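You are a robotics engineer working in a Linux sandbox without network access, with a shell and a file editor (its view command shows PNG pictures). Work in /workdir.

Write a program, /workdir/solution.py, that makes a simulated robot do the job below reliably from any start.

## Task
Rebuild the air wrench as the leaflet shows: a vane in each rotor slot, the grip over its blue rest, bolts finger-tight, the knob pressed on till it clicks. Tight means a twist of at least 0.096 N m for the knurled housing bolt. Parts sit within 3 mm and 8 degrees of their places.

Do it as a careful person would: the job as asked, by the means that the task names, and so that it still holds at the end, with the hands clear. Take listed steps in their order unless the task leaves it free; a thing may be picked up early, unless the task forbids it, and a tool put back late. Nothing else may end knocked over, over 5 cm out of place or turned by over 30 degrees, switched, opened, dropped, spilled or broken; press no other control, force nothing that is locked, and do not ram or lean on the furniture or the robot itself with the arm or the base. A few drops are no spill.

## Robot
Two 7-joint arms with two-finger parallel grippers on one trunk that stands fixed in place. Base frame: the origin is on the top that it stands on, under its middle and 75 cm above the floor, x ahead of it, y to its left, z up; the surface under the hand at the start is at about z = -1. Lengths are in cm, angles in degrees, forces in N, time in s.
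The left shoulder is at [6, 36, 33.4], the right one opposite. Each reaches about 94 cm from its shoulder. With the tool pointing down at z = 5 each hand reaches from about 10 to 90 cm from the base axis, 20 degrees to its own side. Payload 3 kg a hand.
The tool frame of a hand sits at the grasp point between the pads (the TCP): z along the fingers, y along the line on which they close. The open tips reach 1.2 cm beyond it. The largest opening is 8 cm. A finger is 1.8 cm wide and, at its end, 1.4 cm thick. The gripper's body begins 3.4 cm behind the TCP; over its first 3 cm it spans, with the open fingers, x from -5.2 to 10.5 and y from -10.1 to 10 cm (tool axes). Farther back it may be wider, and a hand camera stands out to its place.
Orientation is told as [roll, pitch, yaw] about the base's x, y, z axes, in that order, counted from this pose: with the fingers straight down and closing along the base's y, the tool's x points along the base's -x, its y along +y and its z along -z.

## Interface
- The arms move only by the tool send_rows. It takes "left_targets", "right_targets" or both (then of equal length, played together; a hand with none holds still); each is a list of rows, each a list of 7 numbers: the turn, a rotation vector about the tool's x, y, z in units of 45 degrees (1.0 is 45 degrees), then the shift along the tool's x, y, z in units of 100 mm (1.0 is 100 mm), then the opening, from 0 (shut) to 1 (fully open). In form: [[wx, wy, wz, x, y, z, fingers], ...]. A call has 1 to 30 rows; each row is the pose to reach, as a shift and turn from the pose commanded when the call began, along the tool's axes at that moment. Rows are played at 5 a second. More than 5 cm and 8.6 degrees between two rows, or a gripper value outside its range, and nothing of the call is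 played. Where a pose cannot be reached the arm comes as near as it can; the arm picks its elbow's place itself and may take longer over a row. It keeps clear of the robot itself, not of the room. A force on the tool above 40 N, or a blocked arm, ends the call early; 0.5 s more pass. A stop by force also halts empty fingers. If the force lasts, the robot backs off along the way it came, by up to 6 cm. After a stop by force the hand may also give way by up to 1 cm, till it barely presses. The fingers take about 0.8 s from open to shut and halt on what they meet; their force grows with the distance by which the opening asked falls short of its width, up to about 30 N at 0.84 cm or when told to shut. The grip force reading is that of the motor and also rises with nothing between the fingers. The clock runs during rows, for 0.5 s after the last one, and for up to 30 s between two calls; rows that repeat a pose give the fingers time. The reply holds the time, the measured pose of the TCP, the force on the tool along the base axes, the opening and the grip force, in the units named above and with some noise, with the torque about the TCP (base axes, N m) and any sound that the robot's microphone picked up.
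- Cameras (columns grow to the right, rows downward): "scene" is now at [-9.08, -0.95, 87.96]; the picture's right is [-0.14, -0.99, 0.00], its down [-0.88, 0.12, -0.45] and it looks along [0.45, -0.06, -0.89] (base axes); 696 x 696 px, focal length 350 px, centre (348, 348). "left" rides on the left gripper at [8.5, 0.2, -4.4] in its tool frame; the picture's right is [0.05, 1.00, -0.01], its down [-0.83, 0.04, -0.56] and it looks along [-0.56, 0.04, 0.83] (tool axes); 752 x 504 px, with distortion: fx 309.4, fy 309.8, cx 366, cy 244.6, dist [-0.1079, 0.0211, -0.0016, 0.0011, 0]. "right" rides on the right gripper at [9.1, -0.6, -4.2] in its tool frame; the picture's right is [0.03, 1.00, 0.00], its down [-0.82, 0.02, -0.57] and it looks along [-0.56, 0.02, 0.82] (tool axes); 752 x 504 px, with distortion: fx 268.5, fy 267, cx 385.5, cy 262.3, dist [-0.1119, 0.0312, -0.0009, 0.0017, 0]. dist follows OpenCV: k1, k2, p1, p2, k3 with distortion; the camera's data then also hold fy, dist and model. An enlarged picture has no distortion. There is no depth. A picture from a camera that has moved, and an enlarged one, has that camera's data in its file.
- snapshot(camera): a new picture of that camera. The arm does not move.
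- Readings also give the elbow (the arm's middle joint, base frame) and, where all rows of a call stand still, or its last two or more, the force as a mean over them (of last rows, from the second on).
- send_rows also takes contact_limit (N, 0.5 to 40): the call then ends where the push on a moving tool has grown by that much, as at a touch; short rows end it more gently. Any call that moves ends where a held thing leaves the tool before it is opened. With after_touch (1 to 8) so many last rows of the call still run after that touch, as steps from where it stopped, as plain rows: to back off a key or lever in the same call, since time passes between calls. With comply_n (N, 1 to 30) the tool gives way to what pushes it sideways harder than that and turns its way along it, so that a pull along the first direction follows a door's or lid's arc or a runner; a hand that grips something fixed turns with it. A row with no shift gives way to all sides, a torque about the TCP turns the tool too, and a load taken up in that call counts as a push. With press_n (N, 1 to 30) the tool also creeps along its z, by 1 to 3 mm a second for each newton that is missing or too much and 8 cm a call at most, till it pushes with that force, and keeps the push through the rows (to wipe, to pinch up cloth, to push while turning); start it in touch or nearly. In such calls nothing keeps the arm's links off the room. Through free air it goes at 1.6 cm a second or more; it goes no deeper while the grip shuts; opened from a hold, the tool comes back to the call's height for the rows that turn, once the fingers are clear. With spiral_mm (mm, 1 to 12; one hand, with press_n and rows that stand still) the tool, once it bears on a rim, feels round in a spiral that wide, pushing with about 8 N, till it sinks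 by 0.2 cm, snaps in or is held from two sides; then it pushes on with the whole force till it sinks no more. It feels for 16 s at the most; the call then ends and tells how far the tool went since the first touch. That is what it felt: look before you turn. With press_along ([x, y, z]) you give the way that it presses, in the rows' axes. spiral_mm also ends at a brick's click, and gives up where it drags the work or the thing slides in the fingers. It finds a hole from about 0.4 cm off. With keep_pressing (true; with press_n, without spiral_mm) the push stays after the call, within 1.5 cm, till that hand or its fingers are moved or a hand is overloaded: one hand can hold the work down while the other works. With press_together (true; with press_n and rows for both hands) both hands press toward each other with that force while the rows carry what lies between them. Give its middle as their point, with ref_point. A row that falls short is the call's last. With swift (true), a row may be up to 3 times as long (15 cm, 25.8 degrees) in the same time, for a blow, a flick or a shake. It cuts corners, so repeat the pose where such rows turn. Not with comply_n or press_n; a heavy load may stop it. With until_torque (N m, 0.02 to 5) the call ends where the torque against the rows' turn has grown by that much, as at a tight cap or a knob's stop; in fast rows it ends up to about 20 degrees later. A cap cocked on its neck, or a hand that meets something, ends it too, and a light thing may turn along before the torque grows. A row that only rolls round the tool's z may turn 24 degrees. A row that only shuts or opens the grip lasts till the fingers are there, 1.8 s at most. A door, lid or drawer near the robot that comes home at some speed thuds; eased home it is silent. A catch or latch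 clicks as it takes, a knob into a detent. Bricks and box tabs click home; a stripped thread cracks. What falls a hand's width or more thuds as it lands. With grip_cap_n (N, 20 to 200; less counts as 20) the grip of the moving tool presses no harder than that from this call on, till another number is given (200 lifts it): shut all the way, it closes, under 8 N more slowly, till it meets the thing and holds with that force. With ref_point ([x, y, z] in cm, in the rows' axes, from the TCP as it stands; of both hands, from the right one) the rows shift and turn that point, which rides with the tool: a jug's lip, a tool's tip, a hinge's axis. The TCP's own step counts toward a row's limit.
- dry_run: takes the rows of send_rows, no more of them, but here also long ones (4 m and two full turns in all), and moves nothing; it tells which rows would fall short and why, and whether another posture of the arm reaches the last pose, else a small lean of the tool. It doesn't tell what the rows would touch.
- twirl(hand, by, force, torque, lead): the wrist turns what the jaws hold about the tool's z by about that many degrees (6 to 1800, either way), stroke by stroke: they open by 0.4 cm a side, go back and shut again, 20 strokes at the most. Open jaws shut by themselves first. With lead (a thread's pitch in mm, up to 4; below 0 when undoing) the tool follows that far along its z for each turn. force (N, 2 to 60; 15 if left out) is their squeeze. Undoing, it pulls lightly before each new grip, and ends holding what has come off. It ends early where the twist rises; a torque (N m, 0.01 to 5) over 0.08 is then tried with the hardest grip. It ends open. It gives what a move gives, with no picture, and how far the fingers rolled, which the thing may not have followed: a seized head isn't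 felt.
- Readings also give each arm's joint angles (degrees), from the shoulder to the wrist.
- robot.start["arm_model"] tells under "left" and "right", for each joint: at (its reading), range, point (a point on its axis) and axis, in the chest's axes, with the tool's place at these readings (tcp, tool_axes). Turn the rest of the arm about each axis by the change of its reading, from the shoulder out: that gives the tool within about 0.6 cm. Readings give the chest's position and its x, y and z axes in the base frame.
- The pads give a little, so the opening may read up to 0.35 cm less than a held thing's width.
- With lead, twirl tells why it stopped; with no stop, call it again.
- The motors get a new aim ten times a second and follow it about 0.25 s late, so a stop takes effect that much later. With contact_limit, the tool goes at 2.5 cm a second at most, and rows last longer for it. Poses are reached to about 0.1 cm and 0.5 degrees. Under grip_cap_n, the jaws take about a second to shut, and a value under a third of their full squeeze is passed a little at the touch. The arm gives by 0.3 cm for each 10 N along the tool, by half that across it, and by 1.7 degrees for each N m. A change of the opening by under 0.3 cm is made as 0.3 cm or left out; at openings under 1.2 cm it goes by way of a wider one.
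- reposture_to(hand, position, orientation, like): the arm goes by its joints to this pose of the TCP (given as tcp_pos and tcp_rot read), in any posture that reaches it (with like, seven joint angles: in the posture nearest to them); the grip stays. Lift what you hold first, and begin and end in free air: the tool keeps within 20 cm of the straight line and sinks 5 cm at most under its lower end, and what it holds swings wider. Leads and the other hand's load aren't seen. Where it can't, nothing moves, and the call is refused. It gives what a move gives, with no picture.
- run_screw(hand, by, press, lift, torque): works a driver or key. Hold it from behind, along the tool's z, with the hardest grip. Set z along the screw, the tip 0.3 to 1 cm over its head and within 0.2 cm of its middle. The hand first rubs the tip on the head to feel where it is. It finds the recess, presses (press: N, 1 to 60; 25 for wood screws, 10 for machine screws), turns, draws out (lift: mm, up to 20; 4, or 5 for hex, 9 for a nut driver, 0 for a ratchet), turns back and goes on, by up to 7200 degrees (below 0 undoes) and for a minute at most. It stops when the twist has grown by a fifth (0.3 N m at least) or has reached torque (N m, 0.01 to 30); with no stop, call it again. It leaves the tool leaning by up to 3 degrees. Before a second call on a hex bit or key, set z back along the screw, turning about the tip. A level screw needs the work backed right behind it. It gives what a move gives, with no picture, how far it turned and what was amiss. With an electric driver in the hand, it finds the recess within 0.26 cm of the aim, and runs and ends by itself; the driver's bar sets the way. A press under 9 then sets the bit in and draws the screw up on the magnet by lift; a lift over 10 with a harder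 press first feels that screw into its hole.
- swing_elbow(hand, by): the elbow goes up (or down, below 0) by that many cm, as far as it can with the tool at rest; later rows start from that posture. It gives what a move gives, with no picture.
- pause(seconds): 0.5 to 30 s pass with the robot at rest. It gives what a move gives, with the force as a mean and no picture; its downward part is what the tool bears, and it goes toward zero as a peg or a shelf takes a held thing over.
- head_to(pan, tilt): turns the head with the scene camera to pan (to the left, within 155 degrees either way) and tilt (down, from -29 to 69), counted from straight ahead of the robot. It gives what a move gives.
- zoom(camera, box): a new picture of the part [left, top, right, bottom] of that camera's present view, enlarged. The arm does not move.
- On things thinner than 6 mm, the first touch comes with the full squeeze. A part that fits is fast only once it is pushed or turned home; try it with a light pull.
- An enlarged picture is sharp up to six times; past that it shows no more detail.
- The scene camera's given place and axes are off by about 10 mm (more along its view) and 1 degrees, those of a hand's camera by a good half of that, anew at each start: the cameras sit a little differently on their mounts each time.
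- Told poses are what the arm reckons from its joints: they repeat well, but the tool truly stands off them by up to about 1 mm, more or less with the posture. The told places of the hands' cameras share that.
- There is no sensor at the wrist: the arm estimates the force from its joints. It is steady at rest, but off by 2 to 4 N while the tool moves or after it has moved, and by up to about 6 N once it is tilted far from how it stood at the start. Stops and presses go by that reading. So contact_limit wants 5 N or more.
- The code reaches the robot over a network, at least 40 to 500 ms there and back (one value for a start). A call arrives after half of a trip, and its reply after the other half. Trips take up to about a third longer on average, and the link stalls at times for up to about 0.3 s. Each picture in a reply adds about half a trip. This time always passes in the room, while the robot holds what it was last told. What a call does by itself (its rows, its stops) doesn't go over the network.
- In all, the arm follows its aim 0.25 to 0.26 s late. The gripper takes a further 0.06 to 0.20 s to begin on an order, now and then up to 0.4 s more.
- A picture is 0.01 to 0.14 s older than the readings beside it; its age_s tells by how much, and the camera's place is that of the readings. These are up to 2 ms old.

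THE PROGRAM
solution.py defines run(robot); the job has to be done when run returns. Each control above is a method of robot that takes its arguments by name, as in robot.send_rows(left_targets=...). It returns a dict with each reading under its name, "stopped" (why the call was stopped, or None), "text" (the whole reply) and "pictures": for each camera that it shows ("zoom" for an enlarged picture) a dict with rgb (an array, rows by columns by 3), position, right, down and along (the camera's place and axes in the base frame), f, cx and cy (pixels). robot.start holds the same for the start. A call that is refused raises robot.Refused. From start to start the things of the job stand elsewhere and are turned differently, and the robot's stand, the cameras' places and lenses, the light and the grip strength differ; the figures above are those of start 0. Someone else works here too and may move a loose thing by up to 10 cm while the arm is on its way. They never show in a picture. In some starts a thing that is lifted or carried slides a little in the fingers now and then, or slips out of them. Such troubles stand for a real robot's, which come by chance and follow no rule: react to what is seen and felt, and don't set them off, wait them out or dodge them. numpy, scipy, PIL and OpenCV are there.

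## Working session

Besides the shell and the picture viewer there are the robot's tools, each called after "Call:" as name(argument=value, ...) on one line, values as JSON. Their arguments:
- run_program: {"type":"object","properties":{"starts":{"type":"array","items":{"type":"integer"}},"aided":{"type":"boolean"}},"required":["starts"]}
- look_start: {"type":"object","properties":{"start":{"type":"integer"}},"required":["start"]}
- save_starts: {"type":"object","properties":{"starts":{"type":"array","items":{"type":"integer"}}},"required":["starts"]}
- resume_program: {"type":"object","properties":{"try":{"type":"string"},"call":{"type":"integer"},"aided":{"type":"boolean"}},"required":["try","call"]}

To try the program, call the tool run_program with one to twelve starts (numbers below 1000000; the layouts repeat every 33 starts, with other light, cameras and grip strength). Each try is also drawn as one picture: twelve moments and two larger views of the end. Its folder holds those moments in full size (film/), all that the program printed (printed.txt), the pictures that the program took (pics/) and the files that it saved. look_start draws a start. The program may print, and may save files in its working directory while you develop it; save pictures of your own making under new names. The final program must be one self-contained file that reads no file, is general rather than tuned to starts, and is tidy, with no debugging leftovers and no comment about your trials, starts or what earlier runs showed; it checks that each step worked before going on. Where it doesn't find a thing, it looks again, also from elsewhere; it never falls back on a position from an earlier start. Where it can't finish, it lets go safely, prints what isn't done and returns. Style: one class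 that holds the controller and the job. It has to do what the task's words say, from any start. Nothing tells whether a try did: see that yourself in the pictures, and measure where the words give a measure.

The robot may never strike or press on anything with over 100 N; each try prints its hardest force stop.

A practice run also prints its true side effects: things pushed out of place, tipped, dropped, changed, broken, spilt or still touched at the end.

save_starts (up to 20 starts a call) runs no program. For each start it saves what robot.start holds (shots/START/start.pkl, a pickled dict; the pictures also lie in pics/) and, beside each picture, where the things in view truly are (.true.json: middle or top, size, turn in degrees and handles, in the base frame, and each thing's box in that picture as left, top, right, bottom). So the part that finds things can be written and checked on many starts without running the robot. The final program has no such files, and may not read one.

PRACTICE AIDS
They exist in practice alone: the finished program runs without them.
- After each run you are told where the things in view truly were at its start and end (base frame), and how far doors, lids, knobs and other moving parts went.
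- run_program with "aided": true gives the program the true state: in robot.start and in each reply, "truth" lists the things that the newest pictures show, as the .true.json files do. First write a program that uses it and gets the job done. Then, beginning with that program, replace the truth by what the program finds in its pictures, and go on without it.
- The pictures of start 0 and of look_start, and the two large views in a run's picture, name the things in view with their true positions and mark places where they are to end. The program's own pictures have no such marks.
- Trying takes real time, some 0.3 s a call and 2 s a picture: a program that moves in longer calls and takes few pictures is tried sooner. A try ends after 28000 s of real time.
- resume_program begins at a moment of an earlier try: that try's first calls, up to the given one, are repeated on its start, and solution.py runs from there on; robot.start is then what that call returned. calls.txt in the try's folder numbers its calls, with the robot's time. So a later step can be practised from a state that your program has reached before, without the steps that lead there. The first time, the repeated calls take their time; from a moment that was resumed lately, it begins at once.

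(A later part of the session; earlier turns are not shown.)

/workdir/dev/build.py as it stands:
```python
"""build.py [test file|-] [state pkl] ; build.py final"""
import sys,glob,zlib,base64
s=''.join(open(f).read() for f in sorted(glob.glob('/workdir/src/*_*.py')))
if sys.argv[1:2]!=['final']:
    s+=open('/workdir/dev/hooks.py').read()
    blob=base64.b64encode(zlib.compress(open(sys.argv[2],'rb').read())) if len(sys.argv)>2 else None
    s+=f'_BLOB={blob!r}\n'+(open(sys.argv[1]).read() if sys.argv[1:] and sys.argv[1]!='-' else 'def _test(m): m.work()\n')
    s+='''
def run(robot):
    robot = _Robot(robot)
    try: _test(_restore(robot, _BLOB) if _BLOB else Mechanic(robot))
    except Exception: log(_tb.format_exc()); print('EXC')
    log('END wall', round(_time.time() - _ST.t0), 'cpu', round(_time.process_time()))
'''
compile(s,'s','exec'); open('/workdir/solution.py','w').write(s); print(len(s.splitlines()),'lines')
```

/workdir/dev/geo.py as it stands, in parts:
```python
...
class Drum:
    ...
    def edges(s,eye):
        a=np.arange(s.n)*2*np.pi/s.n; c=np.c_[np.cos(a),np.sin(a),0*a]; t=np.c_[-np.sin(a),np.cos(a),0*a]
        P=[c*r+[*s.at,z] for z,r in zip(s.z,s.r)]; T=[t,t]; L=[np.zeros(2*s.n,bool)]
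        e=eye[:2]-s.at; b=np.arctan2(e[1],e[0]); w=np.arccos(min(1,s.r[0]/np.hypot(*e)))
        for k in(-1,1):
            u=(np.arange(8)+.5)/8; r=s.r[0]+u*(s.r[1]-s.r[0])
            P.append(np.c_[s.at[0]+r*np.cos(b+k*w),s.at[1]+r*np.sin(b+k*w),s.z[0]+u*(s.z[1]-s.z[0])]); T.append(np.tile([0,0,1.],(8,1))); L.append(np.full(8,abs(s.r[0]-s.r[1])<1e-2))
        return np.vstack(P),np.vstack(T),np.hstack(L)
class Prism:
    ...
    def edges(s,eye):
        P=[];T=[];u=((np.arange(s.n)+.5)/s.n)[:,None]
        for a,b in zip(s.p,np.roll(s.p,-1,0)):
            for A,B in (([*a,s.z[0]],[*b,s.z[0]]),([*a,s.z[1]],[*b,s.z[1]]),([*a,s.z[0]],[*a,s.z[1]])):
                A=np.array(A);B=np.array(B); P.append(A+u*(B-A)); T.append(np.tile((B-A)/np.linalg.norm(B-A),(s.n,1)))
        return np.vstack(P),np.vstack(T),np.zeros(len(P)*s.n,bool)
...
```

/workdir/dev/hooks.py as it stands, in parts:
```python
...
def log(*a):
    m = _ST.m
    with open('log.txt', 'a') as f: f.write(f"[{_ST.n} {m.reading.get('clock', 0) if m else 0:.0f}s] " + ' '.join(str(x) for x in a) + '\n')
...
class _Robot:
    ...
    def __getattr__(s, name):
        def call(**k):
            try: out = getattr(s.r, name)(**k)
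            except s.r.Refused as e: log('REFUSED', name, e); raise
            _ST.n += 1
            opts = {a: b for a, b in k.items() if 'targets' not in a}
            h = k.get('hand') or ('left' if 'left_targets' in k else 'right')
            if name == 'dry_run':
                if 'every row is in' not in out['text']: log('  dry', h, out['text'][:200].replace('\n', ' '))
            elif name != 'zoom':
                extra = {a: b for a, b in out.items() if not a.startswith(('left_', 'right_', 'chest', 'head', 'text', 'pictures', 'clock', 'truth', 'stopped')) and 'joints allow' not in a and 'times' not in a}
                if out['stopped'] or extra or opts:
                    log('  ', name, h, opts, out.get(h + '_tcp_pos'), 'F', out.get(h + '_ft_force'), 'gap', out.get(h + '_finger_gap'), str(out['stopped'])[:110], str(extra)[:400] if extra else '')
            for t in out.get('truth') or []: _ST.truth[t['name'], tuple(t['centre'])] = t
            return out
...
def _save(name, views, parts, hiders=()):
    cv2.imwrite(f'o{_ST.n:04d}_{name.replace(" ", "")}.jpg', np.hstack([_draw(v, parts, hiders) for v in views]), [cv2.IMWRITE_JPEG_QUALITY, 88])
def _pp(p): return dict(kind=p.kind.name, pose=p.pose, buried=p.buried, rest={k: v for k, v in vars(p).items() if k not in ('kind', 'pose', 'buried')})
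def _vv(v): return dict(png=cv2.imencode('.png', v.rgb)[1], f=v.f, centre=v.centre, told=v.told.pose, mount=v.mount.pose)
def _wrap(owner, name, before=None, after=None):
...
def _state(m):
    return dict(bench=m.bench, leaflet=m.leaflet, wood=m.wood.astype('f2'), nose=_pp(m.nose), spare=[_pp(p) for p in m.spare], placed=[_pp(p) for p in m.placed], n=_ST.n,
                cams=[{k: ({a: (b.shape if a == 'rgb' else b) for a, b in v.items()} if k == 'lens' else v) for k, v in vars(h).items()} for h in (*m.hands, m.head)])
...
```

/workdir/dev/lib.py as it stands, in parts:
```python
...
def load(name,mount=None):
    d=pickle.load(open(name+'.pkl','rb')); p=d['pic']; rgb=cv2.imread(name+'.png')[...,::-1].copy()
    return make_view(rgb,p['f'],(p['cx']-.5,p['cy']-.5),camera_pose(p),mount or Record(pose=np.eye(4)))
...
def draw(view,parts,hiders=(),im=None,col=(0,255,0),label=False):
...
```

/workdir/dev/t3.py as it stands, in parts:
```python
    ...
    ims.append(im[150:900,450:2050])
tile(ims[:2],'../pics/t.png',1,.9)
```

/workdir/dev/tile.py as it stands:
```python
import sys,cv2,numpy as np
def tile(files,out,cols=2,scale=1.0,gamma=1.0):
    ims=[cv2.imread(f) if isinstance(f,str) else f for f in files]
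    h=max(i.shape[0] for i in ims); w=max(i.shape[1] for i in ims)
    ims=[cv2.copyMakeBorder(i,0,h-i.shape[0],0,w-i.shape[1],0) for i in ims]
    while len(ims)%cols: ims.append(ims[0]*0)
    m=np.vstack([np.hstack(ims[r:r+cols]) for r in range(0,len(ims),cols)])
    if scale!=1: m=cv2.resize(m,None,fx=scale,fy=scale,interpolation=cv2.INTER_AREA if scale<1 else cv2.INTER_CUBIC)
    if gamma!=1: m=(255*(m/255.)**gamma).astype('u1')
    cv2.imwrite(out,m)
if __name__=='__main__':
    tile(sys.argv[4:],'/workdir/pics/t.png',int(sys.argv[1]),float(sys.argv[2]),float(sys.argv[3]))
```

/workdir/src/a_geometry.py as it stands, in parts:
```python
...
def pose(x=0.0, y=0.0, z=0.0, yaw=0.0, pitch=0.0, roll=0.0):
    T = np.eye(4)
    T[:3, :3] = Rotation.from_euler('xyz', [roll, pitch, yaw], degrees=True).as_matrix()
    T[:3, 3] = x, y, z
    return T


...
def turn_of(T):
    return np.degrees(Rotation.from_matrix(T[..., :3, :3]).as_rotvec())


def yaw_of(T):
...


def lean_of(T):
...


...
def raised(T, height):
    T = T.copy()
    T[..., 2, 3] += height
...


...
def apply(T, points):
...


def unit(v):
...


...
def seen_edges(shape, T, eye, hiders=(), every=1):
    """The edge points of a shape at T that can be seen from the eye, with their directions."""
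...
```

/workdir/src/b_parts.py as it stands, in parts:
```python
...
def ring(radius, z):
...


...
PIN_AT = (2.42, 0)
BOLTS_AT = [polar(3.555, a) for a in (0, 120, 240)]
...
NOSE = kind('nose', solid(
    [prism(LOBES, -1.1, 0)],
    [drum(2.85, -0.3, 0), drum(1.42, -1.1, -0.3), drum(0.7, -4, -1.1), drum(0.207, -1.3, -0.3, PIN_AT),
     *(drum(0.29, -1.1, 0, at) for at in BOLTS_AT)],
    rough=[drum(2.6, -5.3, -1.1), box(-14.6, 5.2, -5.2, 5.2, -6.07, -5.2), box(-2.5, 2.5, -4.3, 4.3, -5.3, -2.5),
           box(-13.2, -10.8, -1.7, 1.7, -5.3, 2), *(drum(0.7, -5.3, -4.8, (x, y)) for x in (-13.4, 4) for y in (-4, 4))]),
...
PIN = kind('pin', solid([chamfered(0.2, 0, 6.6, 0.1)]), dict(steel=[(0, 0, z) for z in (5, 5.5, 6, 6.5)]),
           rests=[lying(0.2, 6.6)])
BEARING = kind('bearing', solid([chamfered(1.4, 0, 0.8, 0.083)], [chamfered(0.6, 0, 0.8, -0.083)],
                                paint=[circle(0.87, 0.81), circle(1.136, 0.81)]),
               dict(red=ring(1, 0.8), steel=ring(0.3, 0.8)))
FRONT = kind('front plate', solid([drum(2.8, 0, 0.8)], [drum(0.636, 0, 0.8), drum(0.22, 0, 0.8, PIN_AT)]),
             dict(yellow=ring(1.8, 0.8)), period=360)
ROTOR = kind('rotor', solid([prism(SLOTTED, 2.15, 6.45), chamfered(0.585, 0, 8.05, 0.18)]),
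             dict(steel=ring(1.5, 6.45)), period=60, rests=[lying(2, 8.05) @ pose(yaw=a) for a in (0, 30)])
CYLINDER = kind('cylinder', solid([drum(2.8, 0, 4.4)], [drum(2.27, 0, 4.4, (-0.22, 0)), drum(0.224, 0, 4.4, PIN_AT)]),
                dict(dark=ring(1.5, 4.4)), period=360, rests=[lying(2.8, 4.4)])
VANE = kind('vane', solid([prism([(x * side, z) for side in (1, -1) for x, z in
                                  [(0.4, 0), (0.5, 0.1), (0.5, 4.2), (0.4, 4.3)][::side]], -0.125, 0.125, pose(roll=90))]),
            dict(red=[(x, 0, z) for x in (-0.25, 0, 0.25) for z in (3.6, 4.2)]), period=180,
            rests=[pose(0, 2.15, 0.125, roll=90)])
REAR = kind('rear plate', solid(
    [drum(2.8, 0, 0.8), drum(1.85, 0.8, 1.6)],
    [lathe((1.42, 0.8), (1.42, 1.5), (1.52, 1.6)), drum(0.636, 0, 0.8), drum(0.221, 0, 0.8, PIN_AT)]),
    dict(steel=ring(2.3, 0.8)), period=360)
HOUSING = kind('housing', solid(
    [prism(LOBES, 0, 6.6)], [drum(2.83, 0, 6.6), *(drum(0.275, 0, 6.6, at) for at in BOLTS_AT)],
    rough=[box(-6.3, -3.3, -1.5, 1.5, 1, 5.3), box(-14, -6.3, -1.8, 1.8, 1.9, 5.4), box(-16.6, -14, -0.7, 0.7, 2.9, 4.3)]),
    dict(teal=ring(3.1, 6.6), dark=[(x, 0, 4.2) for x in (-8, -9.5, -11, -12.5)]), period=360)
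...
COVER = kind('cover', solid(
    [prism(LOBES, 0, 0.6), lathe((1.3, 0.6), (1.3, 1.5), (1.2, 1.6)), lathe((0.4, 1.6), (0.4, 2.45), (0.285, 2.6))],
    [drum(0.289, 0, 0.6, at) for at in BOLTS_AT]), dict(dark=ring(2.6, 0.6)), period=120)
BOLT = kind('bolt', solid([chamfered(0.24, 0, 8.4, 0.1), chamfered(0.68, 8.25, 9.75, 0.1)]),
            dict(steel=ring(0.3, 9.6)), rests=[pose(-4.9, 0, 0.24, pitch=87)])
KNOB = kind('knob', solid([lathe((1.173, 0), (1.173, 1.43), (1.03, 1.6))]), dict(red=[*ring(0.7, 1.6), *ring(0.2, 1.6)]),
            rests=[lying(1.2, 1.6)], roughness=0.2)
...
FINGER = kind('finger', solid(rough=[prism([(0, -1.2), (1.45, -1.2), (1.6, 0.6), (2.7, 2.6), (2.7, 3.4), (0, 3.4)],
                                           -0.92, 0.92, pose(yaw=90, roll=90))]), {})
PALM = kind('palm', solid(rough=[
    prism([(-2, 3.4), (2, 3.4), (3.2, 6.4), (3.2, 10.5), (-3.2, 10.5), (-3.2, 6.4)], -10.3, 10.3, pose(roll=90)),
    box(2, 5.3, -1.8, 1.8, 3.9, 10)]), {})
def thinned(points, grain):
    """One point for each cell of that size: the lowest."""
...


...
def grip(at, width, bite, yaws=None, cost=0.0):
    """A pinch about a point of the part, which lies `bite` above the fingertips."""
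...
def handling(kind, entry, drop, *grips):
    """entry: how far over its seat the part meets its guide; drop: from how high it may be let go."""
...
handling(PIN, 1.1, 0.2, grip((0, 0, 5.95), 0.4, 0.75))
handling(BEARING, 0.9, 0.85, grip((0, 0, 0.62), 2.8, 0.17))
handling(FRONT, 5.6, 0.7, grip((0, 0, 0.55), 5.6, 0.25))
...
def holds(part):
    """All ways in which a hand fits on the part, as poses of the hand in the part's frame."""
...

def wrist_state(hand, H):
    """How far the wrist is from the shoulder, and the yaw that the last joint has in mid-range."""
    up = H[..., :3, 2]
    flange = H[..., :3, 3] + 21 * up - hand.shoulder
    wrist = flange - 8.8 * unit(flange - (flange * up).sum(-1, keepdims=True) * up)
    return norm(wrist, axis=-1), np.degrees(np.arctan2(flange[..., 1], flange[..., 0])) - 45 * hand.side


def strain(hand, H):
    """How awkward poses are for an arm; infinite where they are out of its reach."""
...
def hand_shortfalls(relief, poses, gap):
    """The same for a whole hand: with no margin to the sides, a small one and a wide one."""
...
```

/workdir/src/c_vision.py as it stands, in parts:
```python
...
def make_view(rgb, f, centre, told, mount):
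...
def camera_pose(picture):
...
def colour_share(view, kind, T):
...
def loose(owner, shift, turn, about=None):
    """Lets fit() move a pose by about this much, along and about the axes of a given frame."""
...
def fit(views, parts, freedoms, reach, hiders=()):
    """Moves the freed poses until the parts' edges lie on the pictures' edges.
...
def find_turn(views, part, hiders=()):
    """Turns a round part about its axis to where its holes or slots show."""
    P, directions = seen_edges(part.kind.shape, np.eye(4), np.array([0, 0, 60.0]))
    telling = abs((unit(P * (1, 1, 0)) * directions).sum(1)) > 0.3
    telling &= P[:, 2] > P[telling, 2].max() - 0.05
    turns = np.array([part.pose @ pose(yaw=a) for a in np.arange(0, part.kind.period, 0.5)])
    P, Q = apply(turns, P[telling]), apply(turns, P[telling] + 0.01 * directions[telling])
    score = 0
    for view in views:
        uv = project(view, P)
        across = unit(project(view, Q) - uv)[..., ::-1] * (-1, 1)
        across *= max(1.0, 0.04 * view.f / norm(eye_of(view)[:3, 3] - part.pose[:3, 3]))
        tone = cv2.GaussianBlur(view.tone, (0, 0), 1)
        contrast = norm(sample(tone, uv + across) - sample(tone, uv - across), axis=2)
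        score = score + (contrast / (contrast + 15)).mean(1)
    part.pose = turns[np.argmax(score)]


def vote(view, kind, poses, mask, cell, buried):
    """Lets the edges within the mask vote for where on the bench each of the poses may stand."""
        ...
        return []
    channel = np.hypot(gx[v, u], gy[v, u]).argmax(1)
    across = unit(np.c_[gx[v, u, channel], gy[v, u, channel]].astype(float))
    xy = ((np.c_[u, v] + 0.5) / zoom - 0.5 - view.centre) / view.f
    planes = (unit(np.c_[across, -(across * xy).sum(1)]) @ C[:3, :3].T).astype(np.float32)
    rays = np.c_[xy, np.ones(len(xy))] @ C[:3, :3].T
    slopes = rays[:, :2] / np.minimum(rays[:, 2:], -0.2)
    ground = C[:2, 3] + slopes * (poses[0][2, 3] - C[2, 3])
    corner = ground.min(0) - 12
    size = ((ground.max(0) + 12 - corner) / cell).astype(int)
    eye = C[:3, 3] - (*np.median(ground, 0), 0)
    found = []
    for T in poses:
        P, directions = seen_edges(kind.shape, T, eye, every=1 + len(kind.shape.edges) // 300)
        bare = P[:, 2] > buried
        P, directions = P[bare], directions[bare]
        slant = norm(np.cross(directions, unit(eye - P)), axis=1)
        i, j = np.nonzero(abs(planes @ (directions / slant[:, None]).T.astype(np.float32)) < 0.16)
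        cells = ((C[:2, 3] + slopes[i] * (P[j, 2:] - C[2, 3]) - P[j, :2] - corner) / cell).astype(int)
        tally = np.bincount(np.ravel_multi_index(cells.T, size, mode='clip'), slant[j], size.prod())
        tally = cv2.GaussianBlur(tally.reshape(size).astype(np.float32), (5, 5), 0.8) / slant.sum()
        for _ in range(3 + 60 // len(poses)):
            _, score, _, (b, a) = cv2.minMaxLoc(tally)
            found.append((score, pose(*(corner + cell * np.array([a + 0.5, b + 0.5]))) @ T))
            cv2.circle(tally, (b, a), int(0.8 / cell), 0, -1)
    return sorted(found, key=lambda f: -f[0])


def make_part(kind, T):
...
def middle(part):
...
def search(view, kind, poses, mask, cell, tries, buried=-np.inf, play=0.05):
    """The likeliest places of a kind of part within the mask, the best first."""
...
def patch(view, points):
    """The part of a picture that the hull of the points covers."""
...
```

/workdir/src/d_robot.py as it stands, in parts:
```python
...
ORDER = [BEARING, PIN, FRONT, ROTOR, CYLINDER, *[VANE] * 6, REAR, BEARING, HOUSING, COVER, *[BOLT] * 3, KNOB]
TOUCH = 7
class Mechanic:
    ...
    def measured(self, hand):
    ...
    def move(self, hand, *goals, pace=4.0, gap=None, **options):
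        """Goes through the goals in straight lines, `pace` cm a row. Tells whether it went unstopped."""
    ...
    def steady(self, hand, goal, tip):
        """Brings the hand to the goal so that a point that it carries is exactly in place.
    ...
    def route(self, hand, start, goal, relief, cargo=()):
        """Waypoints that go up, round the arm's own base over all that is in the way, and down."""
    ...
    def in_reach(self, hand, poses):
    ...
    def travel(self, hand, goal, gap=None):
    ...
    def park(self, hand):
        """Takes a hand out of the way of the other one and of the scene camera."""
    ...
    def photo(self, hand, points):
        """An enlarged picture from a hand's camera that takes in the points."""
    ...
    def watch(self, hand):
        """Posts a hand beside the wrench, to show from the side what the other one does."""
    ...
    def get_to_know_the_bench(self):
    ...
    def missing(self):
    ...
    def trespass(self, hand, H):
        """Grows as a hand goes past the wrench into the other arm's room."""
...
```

Call:
run_program(starts=[0,5,7,8])

```text
start 0: the program ran to its end; ended at 67 s after 40 calls; force stops 0; side effects: none; picture: runs/011_start0/film.png
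truly, at the start (base frame, cm): motor bearing middle [46.7, -7.4, -0.6], turned 27.0 degrees; brass front plate middle [11.9, 19.6, -0.6], turned 41.0 degrees; slotted rotor middle [16.6, -8.5, 3.1], turned -165.0 degrees; dark motor cylinder middle [33.9, 19.8, 1.2], turned 50.0 degrees; silver rear plate middle [44.1, -22.0, -0.2], turned -133.0 degrees; motor bearing middle [12.1, 3.9, -0.6], turned -154.0 degrees; teal wrench housing middle [46.3, -42.9, 1.8], turned 119.0 degrees; black back cover middle [29.1, 29.2, 0.3], turned -3.0 degrees; knurled housing bolt middle [25.1, -32.1, 3.9], turned -91.0 degrees; knurled housing bolt middle [25.1, -36.1, 3.9], turned -91.0 degrees; knurled housing bolt middle [25.0, -40.1, 3.9], turned -91.0 degrees; red power knob middle [46.8, 14.2, -0.2], turned 126.0 degrees; leaflet middle [64.3, -6.3, 11.9], turned -84.0 degrees
truly, at the end (base frame, cm): motor bearing middle [46.7, -7.4, -0.6], turned 27.0 degrees; dowel pin middle [22.1, -27.4, 2.3], turned -106.0 degrees; brass front plate middle [11.9, 19.6, -0.6], turned 41.0 degrees; slotted rotor middle [16.6, -8.5, 3.1], turned -165.0 degrees; dark motor cylinder middle [33.9, 19.8, 1.2], turned 50.0 degrees; rotor vane middle [24.6, 7.2, 1.8], turned -1.0 degrees; rotor vane middle [24.6, 3.7, 1.8], turned -1.0 degrees; rotor vane middle [24.5, 0.3, 1.8], turned -1.0 degrees; rotor vane middle [24.5, -3.2, 1.8], turned -1.0 degrees; rotor vane middle [24.4, -6.7, 1.8], turned -1.0 degrees; rotor vane middle [24.3, -10.2, 1.8], turned -1.0 degrees; silver rear plate middle [44.1, -22.0, -0.2], turned -133.0 degrees; motor bearing middle [12.1, 3.9, -0.6], turned -154.0 degrees; teal wrench housing middle [46.3, -42.9, 1.8], turned 119.0 degrees; black back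 cover middle [29.1, 29.2, 0.3], turned -3.0 degrees; knurled housing bolt middle [25.1, -32.1, 3.9], turned -91.0 degrees
EXC

start 5: the program ran to its end; ended at 63 s after 41 calls; force stops 0; side effects: none; picture: runs/011_start5/film.png
truly, at the start (base frame, cm): motor bearing middle [13.5, 6.0, -0.5], turned -5.0 degrees; brass front plate middle [30.4, -10.1, -0.5], turned 8.0 degrees; slotted rotor middle [43.2, 16.7, 3.2], turned 178.0 degrees; dark motor cylinder middle [32.3, 32.5, 1.3], turned -61.0 degrees; silver rear plate middle [45.7, -8.9, -0.1], turned 35.0 degrees; motor bearing middle [4.2, 17.9, -0.5], turned -68.0 degrees; teal wrench housing middle [31.6, -31.9, 1.9], turned -70.0 degrees; black back cover middle [28.9, 48.0, 0.4], turned -30.0 degrees; knurled housing bolt middle [22.1, -23.4, 4.0], turned -88.0 degrees; knurled housing bolt middle [22.2, -27.4, 4.0], turned -88.0 degrees; knurled housing bolt middle [22.4, -31.4, 4.0], turned -88.0 degrees; red power knob middle [42.2, 6.3, -0.1], turned 107.0 degrees; leaflet middle [60.8, 14.0, 12.4], turned -87.0 degrees
truly, at the end (base frame, cm): motor bearing middle [13.5, 6.0, -0.5], turned -5.0 degrees; dowel pin middle [21.8, -19.4, 2.4], turned -88.0 degrees; brass front plate middle [30.4, -10.1, -0.5], turned 8.0 degrees; slotted rotor middle [43.2, 16.7, 3.2], turned 178.0 degrees; dark motor cylinder middle [32.3, 32.5, 1.3], turned -61.0 degrees; rotor vane middle [19.5, 15.8, 1.9], turned 2.0 degrees; rotor vane middle [19.6, 12.3, 1.9], turned 2.0 degrees; rotor vane middle [19.8, 8.8, 1.9], turned 2.0 degrees; rotor vane middle [19.9, 5.3, 1.9], turned 2.0 degrees; rotor vane middle [20.0, 1.8, 1.9], turned 2.0 degrees; rotor vane middle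 [20.2, -1.7, 1.9], turned 2.0 degrees; silver rear plate middle [45.7, -8.9, -0.1], turned 35.0 degrees; motor bearing middle [4.2, 17.9, -0.5], turned -68.0 degrees; teal wrench housing middle [31.6, -31.9, 1.9], turned -70.0 degrees; black back cover middle [28.9, 48.0, 0.4], turned -30.0 degrees; knurled housing bolt middle [22.1, -23.4, 4.0], turned -88.0 degrees
EXC

start 7: the program ran to its end; ended at 50 s after 40 calls; force stops 0; side effects: none; picture: runs/011_start7/film.png
truly, at the start (base frame, cm): motor bearing middle [45.0, 12.1, -0.2], turned -85.0 degrees; brass front plate middle [36.5, 18.1, -0.2], turned 70.0 degrees; slotted rotor middle [29.8, -13.5, 1.4], turned 6.0 degrees; dark motor cylinder middle [32.4, 8.1, 1.6], turned -28.0 degrees; rotor vane middle [26.4, -11.7, 2.2], turned 6.0 degrees; silver rear plate middle [26.3, 16.4, 0.2], turned 22.0 degrees; motor bearing middle [13.7, 24.8, -0.2], turned 126.0 degrees; teal wrench housing middle [39.9, -41.3, 2.2], turned -100.0 degrees; black back cover middle [55.8, -30.4, 0.7], turned 68.0 degrees; knurled housing bolt middle [29.6, -33.4, 4.3], turned -84.0 degrees; knurled housing bolt middle [30.1, -37.2, 4.3], turned -84.0 degrees; knurled housing bolt middle [30.6, -41.0, 4.3], turned -84.0 degrees; red power knob middle [28.5, -3.1, 0.2], turned -135.0 degrees; leaflet middle [66.7, -0.2, 13.0], turned -86.0 degrees
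truly, at the end (base frame, cm): motor bearing middle [45.0, 12.1, -0.2], turned -85.0 degrees; dowel pin middle [29.2, -29.3, 2.7], turned -84.0 degrees; brass front plate middle [36.5, 18.1, -0.2], turned 70.0 degrees; slotted rotor middle [29.8, -13.5, 1.4], turned 6.0 degrees; dark motor cylinder middle [32.4, 8.1, 1.6], turned -28.0 degrees; rotor vane middle [24.6, 5.6, 2.2], turned 6.0 degrees; rotor vane middle [24.9, 2.2, 2.2], turned 6.0 degrees; rotor vane middle [25.3, -1.3, 2.2], turned 6.0 degrees; rotor vane middle [25.7, -4.8, 2.2], turned 6.0 degrees; rotor vane middle [26.0, -8.2, 2.2], turned 6.0 degrees; rotor vane middle [26.4, -11.7, 2.2], turned 6.0 degrees; silver rear plate middle [26.3, 16.4, 0.2], turned 22.0 degrees; motor bearing middle [13.7, 24.8, -0.2], turned 126.0 degrees; teal wrench housing middle [39.9, -41.3, 2.2], turned -100.0 degrees; black back cover middle [55.8, -30.4, 0.7], turned 68.0 degrees; knurled housing bolt middle [29.6, -33.4, 4.3], turned -84.0 degrees
EXC

start 8: the program ran to its end; ended at 57 s after 41 calls; force stops 0; side effects: none; picture: runs/011_start8/film.png
truly, at the start (base frame, cm): motor bearing middle [29.3, 23.6, -0.1], turned -22.0 degrees; brass front plate middle [17.8, 25.9, -0.1], turned -122.0 degrees; slotted rotor middle [29.0, -7.4, 1.5], turned 74.0 degrees; dark motor cylinder middle [40.7, 12.0, 1.7], turned 81.0 degrees; silver rear plate middle [11.2, 9.2, 0.3], turned 98.0 degrees; motor bearing middle [42.5, 19.4, -0.1], turned -105.0 degrees; teal wrench housing middle [30.4, -24.1, 2.7], turned -87.0 degrees; black back cover middle [37.9, -5.7, 0.8], turned -140.0 degrees; knurled housing bolt middle [20.0, -22.0, 4.4], turned -86.0 degrees; knurled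 housing bolt middle [20.3, -26.0, 4.4], turned -86.0 degrees; knurled housing bolt middle [20.6, -30.0, 4.4], turned -86.0 degrees; red power knob middle [27.3, 34.0, 0.3], turned -106.0 degrees; leaflet middle [57.0, 11.7, 13.4], turned -86.0 degrees
truly, at the end (base frame, cm): motor bearing middle [29.3, 23.6, -0.1], turned -22.0 degrees; dowel pin middle [19.9, -18.0, 2.8], turned -86.0 degrees; brass front plate middle [17.8, 25.9, -0.1], turned -122.0 degrees; slotted rotor middle [29.0, -7.4, 1.5], turned 74.0 degrees; dark motor cylinder middle [40.7, 12.0, 1.7], turned 81.0 degrees; rotor vane middle [16.6, 17.0, 2.2], turned 4.0 degrees; rotor vane middle [16.8, 13.6, 2.2], turned 4.0 degrees; rotor vane middle [17.1, 10.1, 2.2], turned 4.0 degrees; rotor vane middle [17.3, 6.6, 2.2], turned 4.0 degrees; rotor vane middle [17.5, 3.2, 2.2], turned 4.0 degrees; rotor vane middle [17.7, -0.3, 2.2], turned 4.0 degrees; silver rear plate middle [11.2, 9.2, 0.3], turned 98.0 degrees; motor bearing middle [42.5, 19.4, -0.1], turned -105.0 degrees; teal wrench housing middle [30.4, -24.1, 2.7], turned -87.0 degrees; black back cover middle [37.9, -5.7, 0.8], turned -140.0 degrees; knurled housing bolt middle [20.3, -26.0, 4.4], turned -86.0 degrees
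EXC
```

```bash
cd /workdir/runs; cut -c1-260 011_start0/log.txt | grep -v '^    '; for s in 5 7 8; do grep -h "calibrated\|END\|dry" 011_start$s/log.txt | cut -c1-200; done; ls 011_start0/pics | head -12 | tr '\n' ' '
```

```text
[1 0s]    head_to right {'pan': 0, 'tilt': 64} [50.79, -31.87, 32.68] F [-0.1, 0.0, 0.1] gap 8.0 None 
[40 66s] Traceback (most recent call last):
  File "solution.py", line 1086, in run
  File "solution.py", line 1078, in _test
  File "solution.py", line 956, in get_to_know_the_bench
  File "solution.py", line 1052, in new
  File "solution.py", line 920, in calibrate
RuntimeError: the nose could not be seen well enough

[40 66s] END wall 47 cpu 7
[41 63s] END wall 47 cpu 7
[40 50s] END wall 41 cpu 7
[41 57s] END wall 44 cpu 8
000_left.json 000_left.png 000_right.json 000_right.png 000_scene.json 000_scene.png 007_zoom.json 007_zoom.png 008_zoom.json 008_zoom.png 009_zoom.json 009_zoom.png 
```

```bash
cd /workdir/dev; cat >> lib.py <<'E'
def zooms(run): return sorted(glob.glob(f'/workdir/runs/{run}/pics/*_zoom.png'),key=lambda f:int(f.split('/')[-1].split('_')[0]))
def pic(f,mount=None):
    p=json.load(open(f[:-4]+'.json')); rgb=cv2.imread(f)[...,::-1].copy()
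    return make_view(rgb,p['f'],(p['cx']-.5,p['cy']-.5),camera_pose(p),mount or Record(pose=np.eye(4)))
def unv(d): return make_view(cv2.imdecode(d['png'],1),d['f'],d['centre'],d['told'],Record(pose=d['mount']))
KINDS={k.name:k for k in (*ORDER,NOSE,FINGER,PALM)}
def fm(T, n=2): return '(' + ','.join(f'{x:.{n}f}' for x in T[:3, 3]) + f'|y{yaw_of(T):.1f} l{lean_of(T):.1f})'
def fd(T): return '(' + ','.join(f'{x:.2f}' for x in T[:3, 3]) + '|' + ','.join(f'{x:.1f}' for x in turn_of(T)) + ')'
E
rm ../pics/t.png; python3 - <<'E'
from lib import *
z=zooms('011_start0'); print([f[-12:-9] for f in z])
ims=[]
for f in z[8:14]:
    v=pic(f); T=pose(36.39,-8.69,5.1,-91); around=apply(T,ring(9,0))
    vs=vote(v,NOSE,[T],patch(v,around),.15,-9); print([(round(s,2),fm(t),round(colour_share(v,NOSE,t),2)) for s,t in vs[:2]],v.grey)
    r=search(v,NOSE,[T],patch(v,around),.15,2,play=1.5); print([(fm(p.pose),round(p.support,2)) for p in r]); ims.append(draw(v,r[:1]))
tile(ims,'../pics/t.png',3,.6)
E
```

```text
['007', '008', '009', '011', '012', '013', '014', '015', '019', '023', '027', '031', '035', '039', '042', '046', '050']
[(1.4, '(52.00,-8.57,5.10|y-91.0 l0.0)', 0.5), (1.23, '(52.00,-10.52,5.10|y-91.0 l0.0)', 0.5)] [80. 89. 87.]
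[('(51.96,-10.61,5.45|y-88.9 l0.0)', 0.04), ('(52.01,-8.36,5.14|y-89.5 l0.0)', 0.03)]
[(1.91, '(53.57,-8.85,5.10|y-91.0 l0.0)', 0.5), (1.24, '(53.57,-7.95,5.10|y-91.0 l0.0)', 0.5)] [76. 85. 83.]
[('(53.57,-8.85,5.10|y-91.0 l0.0)', 0.0)]
[(2.8, '(51.89,-8.76,5.10|y-91.0 l0.0)', 0.5), (1.96, '(51.89,-9.66,5.10|y-91.0 l0.0)', 0.5)] [80. 89. 87.]
[('(52.01,-9.69,5.42|y-89.7 l0.0)', 0.06)]
[(0.81, '(51.84,-12.52,5.10|y-91.0 l0.0)', 0.5), (0.77, '(51.84,-13.72,5.10|y-91.0 l0.0)', 0.5)] [86. 96. 94.]
[('(51.84,-12.52,5.10|y-91.0 l0.0)', 0.0)]
[(2.93, '(51.85,-8.54,5.10|y-91.0 l0.0)', 0.5), (2.09, '(51.85,-9.89,5.10|y-91.0 l0.0)', 0.5)] [76. 85. 83.]
[('(51.60,-8.57,4.87|y-94.4 l0.0)', 0.03), ('(51.82,-10.14,5.11|y-88.8 l0.0)', 0.03)]
[(2.49, '(51.77,-8.63,5.10|y-91.0 l0.0)', 0.5), (1.62, '(51.77,-7.73,5.10|y-91.0 l0.0)', 0.5)] [78. 87. 85.]
[('(51.77,-8.63,5.10|y-91.0 l0.0)', 0.0)]
```

View /workdir/pics/t.png

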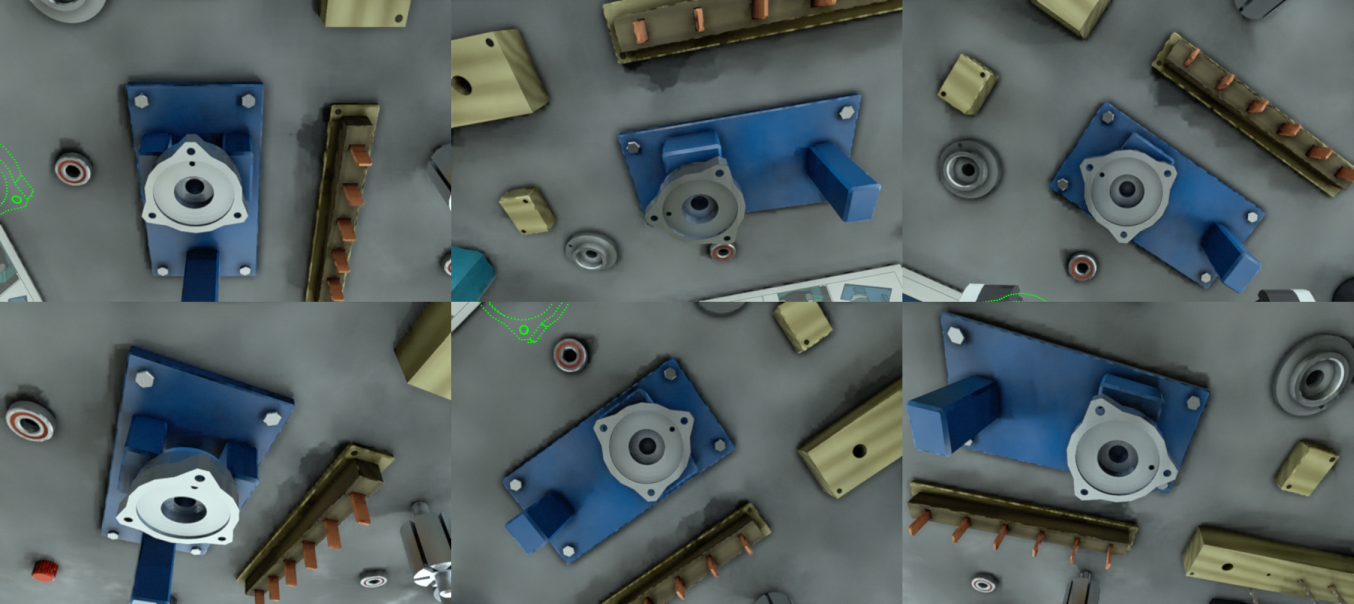

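```bash
cd /workdir/src; python3 - <<'E'
s=open('c_vision.py').read()
s=s.replace("    for T in poses:\n        P, directions = seen_edges(kind.shape, T, eye, every","    for T in poses:\n        T = pose(*-T[:2, 3]) @ T\n        P, directions = seen_edges(kind.shape, T, eye, every")
s=s.replace("np.arange(0, part.kind.period, 0.5)])","np.arange(-part.kind.period / 2, part.kind.period / 2, 0.5)])")
s=s.replace("    corner = ground.min(0) - 12\n    size = ((ground.max(0) + 12 - corner) / cell).astype(int)\n","    corner = ground.min(0) - 15\n    size = ((ground.max(0) + 15 - corner) / cell).astype(int)\n")
s=s.replace("""        tally = np.bincount(np.ravel_multi_index(cells.T, size, mode='clip'), slant[j], size.prod())
""","""        on_grid = ((cells >= 0) & (cells < size)).all(1)
        tally = np.bincount(np.ravel_multi_index(cells[on_grid].T, size), slant[j[on_grid]], size.prod())
""")
open('c_vision.py','w').write(s)
s=open('b_parts.py').read()
s=s.replace("handling(BEARING, 0.9, 0.85,","handling(BEARING, 0.9, 0.66,")
open('b_parts.py','w').write(s)
E
cat > e_job.py <<'E'

    # ------------------------------------------------------------ planning

    def seat(self, kind):
        """Where the next part is to sit, and where it has to come down to meet its guide."""
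        there = {part.kind.name: part.pose for part in self.placed}
        count = sum(part.kind is kind for part in self.placed)
        nose = self.nose.pose

        def over(T, point, height, yaw=0):
            return pose(*apply(T, point)[:2], nose[2, 3] + height, yaw_of(T) + yaw)

        def led(seat, point, guide):
            return seat, pose(*(guide - apply(seat, (*point, 0)))[:2]) @ seat

        centre = 0, 0, 0
        if kind in (FRONT, CYLINDER):
            return led(raised(nose, -0.3 if kind is FRONT else 0.5), PIN_AT, apply(there['pin'], (0, 0, 6.6)))
        if kind is VANE:
            slot = there['rotor'] @ pose(yaw=60 * count)
            out = (0.862 + 2.27 + apply(inv(slot) @ there['cylinder'], (-0.22, 0, 4.4))[0]) / 2
            return over(slot, (out, 0, 4.3), 0.5), over(slot, (out, 0, 6.45), 0.5)
        if kind is HOUSING:
            return nose, led(nose, (0, 0), there['rear plate'][:3, 3])[1]
        if kind is BOLT:
            return led(over(nose, (*BOLTS_AT[count], 0), -1.05), (0, 0), apply(there['cover'], (*BOLTS_AT[count], 0.6)))
        if kind is PIN:
            seat = over(nose, (*PIN_AT, 0), -1.3)
        elif kind is BEARING:
            seat = over(there['rear plate'], centre, 5.7) if count else raised(nose, -1.1)
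        elif kind is ROTOR:
            seat = over(nose, centre, -1.65, 30)
        elif kind is REAR:
            shaft = apply(there['rotor'], (0, 0, 7.5))
            x, y, _ = apply(there['pin'], (0, 0, 6.6)) - shaft
            seat = pose(*shaft[:2], nose[2, 3] + 4.9, np.degrees(np.arctan2(y, x)))
        elif kind is COVER:
            seat = over(there['housing'], (0, 0, 6.6), 6.6)
        else:
            seat = over(there['cover'], centre, 8.2)
        return seat, seat

    def awkwardness(self, poses, relief, gap, drop):
        """What each pose of a hand costs, for each arm, and by how much it has to stay higher."""
        costs = np.array([np.max([strain(hand, raised(poses, z)) for z in (0, 7, 14)], 0) + self.trespass(hand, poses)
                          for hand in self.hands])
        costs[:, (lean_of(poses) > 57) | (abs(poses[:, 2, 1]) > 0.3)] = np.inf
        lifts = np.zeros(len(poses))
        for k in np.array_split(np.flatnonzero(np.isfinite(costs).any(0)), 8):
            tight, near, wide = np.maximum(hand_shortfalls(relief, poses[k], gap), 0)
            lifts[k] = tight
            costs[:, k] += (np.where(tight > drop, np.inf, 3 * tight / (drop + 0.1))
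                            + 2.5 * np.minimum(3 * (near - tight), 1) + 0.8 * np.minimum(3 * (wide - tight), 1))
        return costs, lifts

    def options(self, part, goal, drop):
        """Ways to take a part from where it is to a goal, the easiest first."""
        kind, relief, options = part.kind, self.relief(without=part), []
        spins = np.array([pose(yaw=a) for a in range(0, 360, (kind.period or 10) if lean_of(goal) < 45 else 360)])
        outward = goal[:2, 3] - self.nose.pose[:2, 3]
        ways = holds(part)
        for g in kind.grips:
            G = np.array([way.pose for way in ways if way.grip is g])
            pick_costs = self.awkwardness(part.pose @ G, relief, g.opening, 0)[0] + g.cost
            if kind in (FRONT, REAR, CYLINDER):
                pick_costs += 0.6 * (1 + G[:, 0, 0])
            usable = np.isfinite(pick_costs).any(0)
            if not usable.any():
                continue
            G, pick_costs = G[usable], pick_costs[:, usable]
            puts, index = np.unique((goal @ spins @ G[:, None]).reshape(-1, 16).round(4) + 0, axis=0, return_inverse=True)
            puts, index = puts.reshape(-1, 4, 4), index.reshape(len(G), -1)
            put_costs, lifts = self.awkwardness(puts, relief, g.opening, drop)
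            if 1 < norm(outward) < 4:
                put_costs += 0.4 * (1 + puts[:, :2, 0] @ unit(outward))
            costs = pick_costs[:, :, None] + put_costs[:, index]
            options += [Record(cost=costs[h, i, s], hand=self.hands[h], grip=g, hold=G[i], spin=spins[s],
                               pick=part.pose @ G[i], put=puts[index[i, s]], lift=lifts[index[i, s]])
                        for h, i, s in np.argwhere(np.isfinite(costs))]
        return sorted(options, key=lambda option: option.cost), relief

    def plan(self, part, goal, drop):
        """The easiest of those ways that the arm can truly follow."""
        options, relief = self.options(part, goal, drop)
        for _ in range(40):
            if not options:
                break
            way = options[0]
            hand, other = way.hand, self.other(way.hand)
            if other.post != 'parked':
                if self.trespass(hand, way.pick) > 0.2 or norm(way.pick[:2, 3] - other.shoulder[:2]) < 30:
                    self.park(other)
                else:
                    self.watch(other)
            there = [*self.route(hand, hand.aim, standoff(way.pick), relief), way.pick]
            put = raised(way.put, way.lift)
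            onward = [*self.route(hand, way.pick, raised(put, part.kind.entry + 3), relief), put]
            end = 'pick' if not self.in_reach(hand, there) else 'put' if not self.in_reach(hand, there + onward) else None
            if end is None:
                return way
            options = [o for o in options
                       if o.hand is not hand or abs(getattr(o, end) - getattr(way, end))[:3, :3].max() > 0.3]
        return None

    # ------------------------------------------------------------ handling

    def hand_parts(self, hand):
        H, gap = self.measured(hand), self.reading[hand.name + '_finger_gap']
        return [make_part(PALM, H), *(make_part(FINGER, H @ pose(yaw=a) @ pose(y=gap / 2)) for a in (0, 180))]

    def look_closely(self, hand, part):
        """Measures a part on the bench from the hand above it. Tells whether it is there."""
        kind = part.kind
        bare = apply(part.pose, kind.shape.edges[:, :3])
        bare = bare[bare[:, 2] > part.buried]
        around = (thinned(bare, 0.5)[:, None] + ring(1.2, 0)).reshape(-1, 3)
        view = self.photo(hand, around)
        poses = [part.pose @ pose(yaw=a) for a in ((-8, 0, 8) if kind.period else (0,))]
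        if lean_of(part.pose) > 45 and kind in (ROTOR, KNOB):
            poses += [T @ pose(z=kind.height, pitch=180) for T in poses]
        found = search(view, kind, poses, patch(view, around), 0.06, 4, part.buried, 0.1)
        found = [p for p in found if p.support > 0.25 and norm(middle(p) - middle(part)) < 1.6]
        if found:
            part.pose, part.support = found[0].pose, found[0].support
        return bool(found)

    def pick_up(self, part, goal, drop):
        """Takes a part in a way that can end at the goal. Returns the way, or None if there is none."""
        for _ in range(3):
            way = self.plan(part, goal, drop)
            if way is None:
                return None
            hand, g = way.hand, way.grip
            self.travel(hand, standoff(way.pick), gap=g.opening + 0.6)
            if not self.look_closely(hand, part):
                raise LookupError(f'the {part.kind.name} is not where it was')
            grasp = part.pose @ way.hold
            change = inv(way.pick) @ grasp
            relief = self.relief(without=part)
            if norm(change[:3, 3]) < 0.8 and norm(turn_of(change)) < 8 and hand_shortfalls(relief, grasp, g.opening)[0] < 0.1:
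                break
        else:
            raise LookupError(f'the {part.kind.name} cannot be made out')
        roomy = hand_shortfalls(relief, grasp, g.opening + 0.6)[1] < 0
        self.move(hand, raised(grasp, 3), gap=g.opening + 0.6 * roomy, pace=2)
        if not self.move(hand, grasp, pace=0.5, contact_limit=TOUCH):
            raise LookupError(f'the fingers met something beside the {part.kind.name}')
        if part.kind.height < 1 or part.kind is ROTOR:
            self.steady(hand, grasp, grasp[:3, 3])
        self.move(hand, hand.aim, gap=0)
        hand.load = Record(part=part, pose=inv(self.measured(hand)) @ part.pose, width=g.width)
        self.check_grip(hand)
        self.move(hand, raised(hand.aim, 1), raised(hand.aim, 4), pace=1)
        self.check_grip(hand)
        return way

    def check_grip(self, hand):
        gap, width = self.reading[hand.name + '_finger_gap'], hand.load.width
        if not max(0.1, width - 0.5) < gap < width + 0.3:
            raise LookupError(f'the {hand.load.part.kind.name} is not in the fingers')

    def landmarks(self):
        """What can still be seen of the wrench."""
        names = [part.kind.name for part in self.placed]
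        first = names.index('housing') if 'housing' in names else 0
        hidden = [VANE, PIN] if 'rear plate' in names else []
        return [self.nose] + [part for k, part in enumerate(self.placed)
                              if k >= first and part.kind not in hidden and (k or 'front plate' not in names)]

    def look_at_work(self, hand, part):
        """Pictures of a part at the wrench from both hands, each trued on the wrench itself."""
        marks = self.landmarks()
        hiders = [*marks, part, *self.hand_parts(hand)]
        points = np.vstack([apply(p.pose, p.kind.shape.edges[::5, :3]) for p in (*marks, part)])
        views = [self.photo(h, points) for h in (hand, self.other(hand))]
        H = views[0].told.pose @ inv(hand.bracket)
        fit(views, marks, [*(loose(view.told, 0.08, 0.05) for view in views),
                           *(loose(p, (0.02, 0.02, 0), (0.3, 0.3, 1)) for p in marks[1:])], 0.25, hiders)
        return views, hiders, H

    def measure_load(self, hand):
        """Finds how the part lies in the hand."""
        self.check_grip(hand)
        part = hand.load.part
        part.pose, part.buried = self.measured(hand) @ hand.load.pose, -np.inf
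        views, hiders, H = self.look_at_work(hand, part)
        fit(views, [part], [loose(part, (0.3, 0.1, 0.3), (2, 4, 2), H)], 0.5, hiders)
        hand.load.pose = inv(H) @ part.pose

    def insert(self, way):
        """Lines the part up over its guide, lowers it by touch and lets it go."""
        hand, part = way.hand, way.hand.load.part
        kind = part.kind

        def hand_at(which, height):
            return raised(self.seat(kind)[which], height) @ way.spin @ inv(hand.load.pose)

        self.travel(hand, hand_at(1, kind.entry + 3))
        self.watch(self.other(hand))
        for attempt in range(4):
            self.move(hand, hand_at(1, kind.entry + 1), pace=0.5, contact_limit=TOUCH)
            for _ in range(4):
                before = hand_at(1, kind.entry + 0.5)
                self.measure_load(hand)
                over = hand_at(1, kind.entry + 0.5)
                tip = (over @ hand.load.pose)[:3, 3]
                self.steady(hand, over, tip)
                if norm(apply(before @ inv(over), tip) - tip) < 0.12 and norm(turn_of(before @ inv(over))) < 1.5:
                    break
            end = hand_at(0, way.lift + 0.03)
            if self.move(hand, raised(hand.aim, -min(1.0, hand.aim[2, 3] - end[2, 3])), pace=0.15, contact_limit=TOUCH):
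                if hand.aim[2, 3] > end[2, 3] + 0.1:
                    self.move(hand, end if kind.entry > 2 else raised(hand.aim, end[2, 3] - hand.aim[2, 3]),
                              pace=0.3, contact_limit=TOUCH)
            self.check_grip(hand)
            if self.measured(hand)[2, 3] < end[2, 3] + (1.5 if kind is BOLT else 0.25):
                return self.let_go(hand, way.grip.opening)
            self.move(hand, raised(hand.aim, hand_at(1, kind.entry + 1)[2, 3] - hand.aim[2, 3]), pace=0.5)
        raise RuntimeError(f'the {kind.name} does not go in')

    def let_go(self, hand, opening):
        part = hand.load.part
        part.pose = self.measured(hand) @ hand.load.pose
        self.move(hand, hand.aim, gap=opening)
        hand.load = None
        self.move(hand, raised(hand.aim, 2), pace=1)
        self.move(hand, raised(hand.aim, 4), gap=opening + 2)

    def measure_seated(self, hand, part, seat):
        """Looks at a part that was let go, and tells how it lies against its seat."""
        released = part.pose
        part.pose = seat
        views, hiders, _ = self.look_at_work(hand, part)
        tries = []
        for height in np.arange(0, max(released[2, 3] - seat[2, 3], 0) + 0.6, 0.4):
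            part.pose = raised(seat, height)
            fit(views, [part], [loose(part, 0.2, 3)], 0.3, hiders)
            tries.append((part.support, part.pose))
        part.support, part.pose = max(tries, key=lambda t: t[0])
        return inv(seat) @ part.pose

    def install(self, kind):
        seat = self.seat(kind)[0]
        parts = sorted((p for p in self.spare if p.kind is kind), key=lambda p: norm(middle(p) - seat[:3, 3]))
        for part in parts:
            way = self.pick_up(part, seat, kind.drop)
            if way:
                break
        else:
            raise RuntimeError(f'no way to take the {kind.name}')
        self.insert(way)
        self.measure_seated(way.hand, part, self.seat(kind)[0] @ way.spin)
        self.spare = [p for p in self.spare if p is not part]
        self.placed.append(part)

    def work(self):
        if self.nose is None:
            self.get_to_know_the_bench()
        for kind in ORDER[len(self.placed):]:
            self.install(kind)
E
python3 - <<'E'
s=open('b_parts.py').read()
s=s.replace('''def wrist_state(''','''def standoff(grasp):
    return raised(grasp @ pose(z=4), 2)


def wrist_state(''')
open('b_parts.py','w').write(s)
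s=open('../dev/hooks.py').read()
s=s.replace('#MORE','''def _dump(m): _pk.dump(_state(m), open(f's{len(m.placed):02d}_{m.reading["clock"]:.1f}.pkl', 'wb'))
_wrap(Mechanic, 'install', before=lambda s, k: (log('=====', k.name, len(s.placed), 'wall', round(_time.time() - _ST.t0)), _dump(s)))
_wrap(Mechanic, 'plan', after=lambda w, b, s, p, g, d: log('plan', p.kind.name, fm(p.pose), *((w.hand.name, f'cost {w.cost:.1f} w{w.grip.width} pick', fm(w.pick, 1), 'put', fm(w.put, 1), f'lift {w.lift:.2f}') if w else ['NONE'])))
_wrap(Mechanic, 'photo', after=lambda v, b, s, h, p: setattr(_ST, 'view', v))
_wrap(Mechanic, 'look_closely', before=lambda s, h, p: p.pose, after=lambda r, b, s, h, p: (log('close', r, fm(p.pose), 'chg', fd(inv(b) @ p.pose), f'sup {p.support:.2f}'), _save('close' + p.kind.name, [_ST.view], [p])))
def _work_after(r, b, s, h, p):
    _ST.work = r; _ST.shift = [fd(inv(t) @ v.told.pose)[:17] for v, t in zip(r[0], _ST.tolds[-2:])]
    _pk.dump(dict(views=[dict(_vv(v), raw=t) for v, t in zip(r[0], _ST.tolds[-2:])], hiders=[_pp(x) for x in r[1]], H=r[2]), open(f'w{_ST.n:04d}.pkl', 'wb'))
_ST.tolds = []
_wrap(Mechanic, 'enlarged', after=lambda v, *a: _ST.tolds.append(v.told.pose))
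_wrap(Mechanic, 'look_at_work', after=_work_after)
_wrap(Mechanic, 'measure_load', before=lambda s, h: h.load.pose, after=lambda r, b, s, h: (log('load chg', fd(h.load.pose @ inv(b)), 'tip', (h.load.pose[:3, 3] - b[:3, 3]).round(2), f'sup {h.load.part.support:.2f} nose {s.nose.support:.2f}', *_ST.shift), _save('load' + h.load.part.kind.name, _ST.work[0], [*s.landmarks(), h.load.part], _ST.work[1])))
_wrap(Mechanic, 'measure_seated', after=lambda r, b, s, h, p, seat: (log('SEATED', p.kind.name, fd(inv(seat) @ p.pose), 'in nose', fm(inv(s.nose.pose) @ p.pose), f'sup {p.support:.2f}'), _save('seat' + p.kind.name, _ST.work[0], [*s.landmarks(), p], _ST.work[1])))
_wrap(Mechanic, 'let_go', before=lambda s, h, *a: log('let go at', fm(inv(s.nose.pose) @ s.measured(h) @ h.load.pose), 'F', s.reading[h.name + '_ft_force']))
#MORE''')
open('../dev/hooks.py','w').write(s)
E
cd ../dev; cat > x2.py <<'E'
def _test(m):
    m.get_to_know_the_bench()
    log('scene mount',fd(m.head.mount.pose),'missing',[k.name for k in m.missing()])
    for k in ORDER[:5]: m.install(k)
    _dump(m)
E
python3 build.py x2.py
```

```text
1367 lines
```

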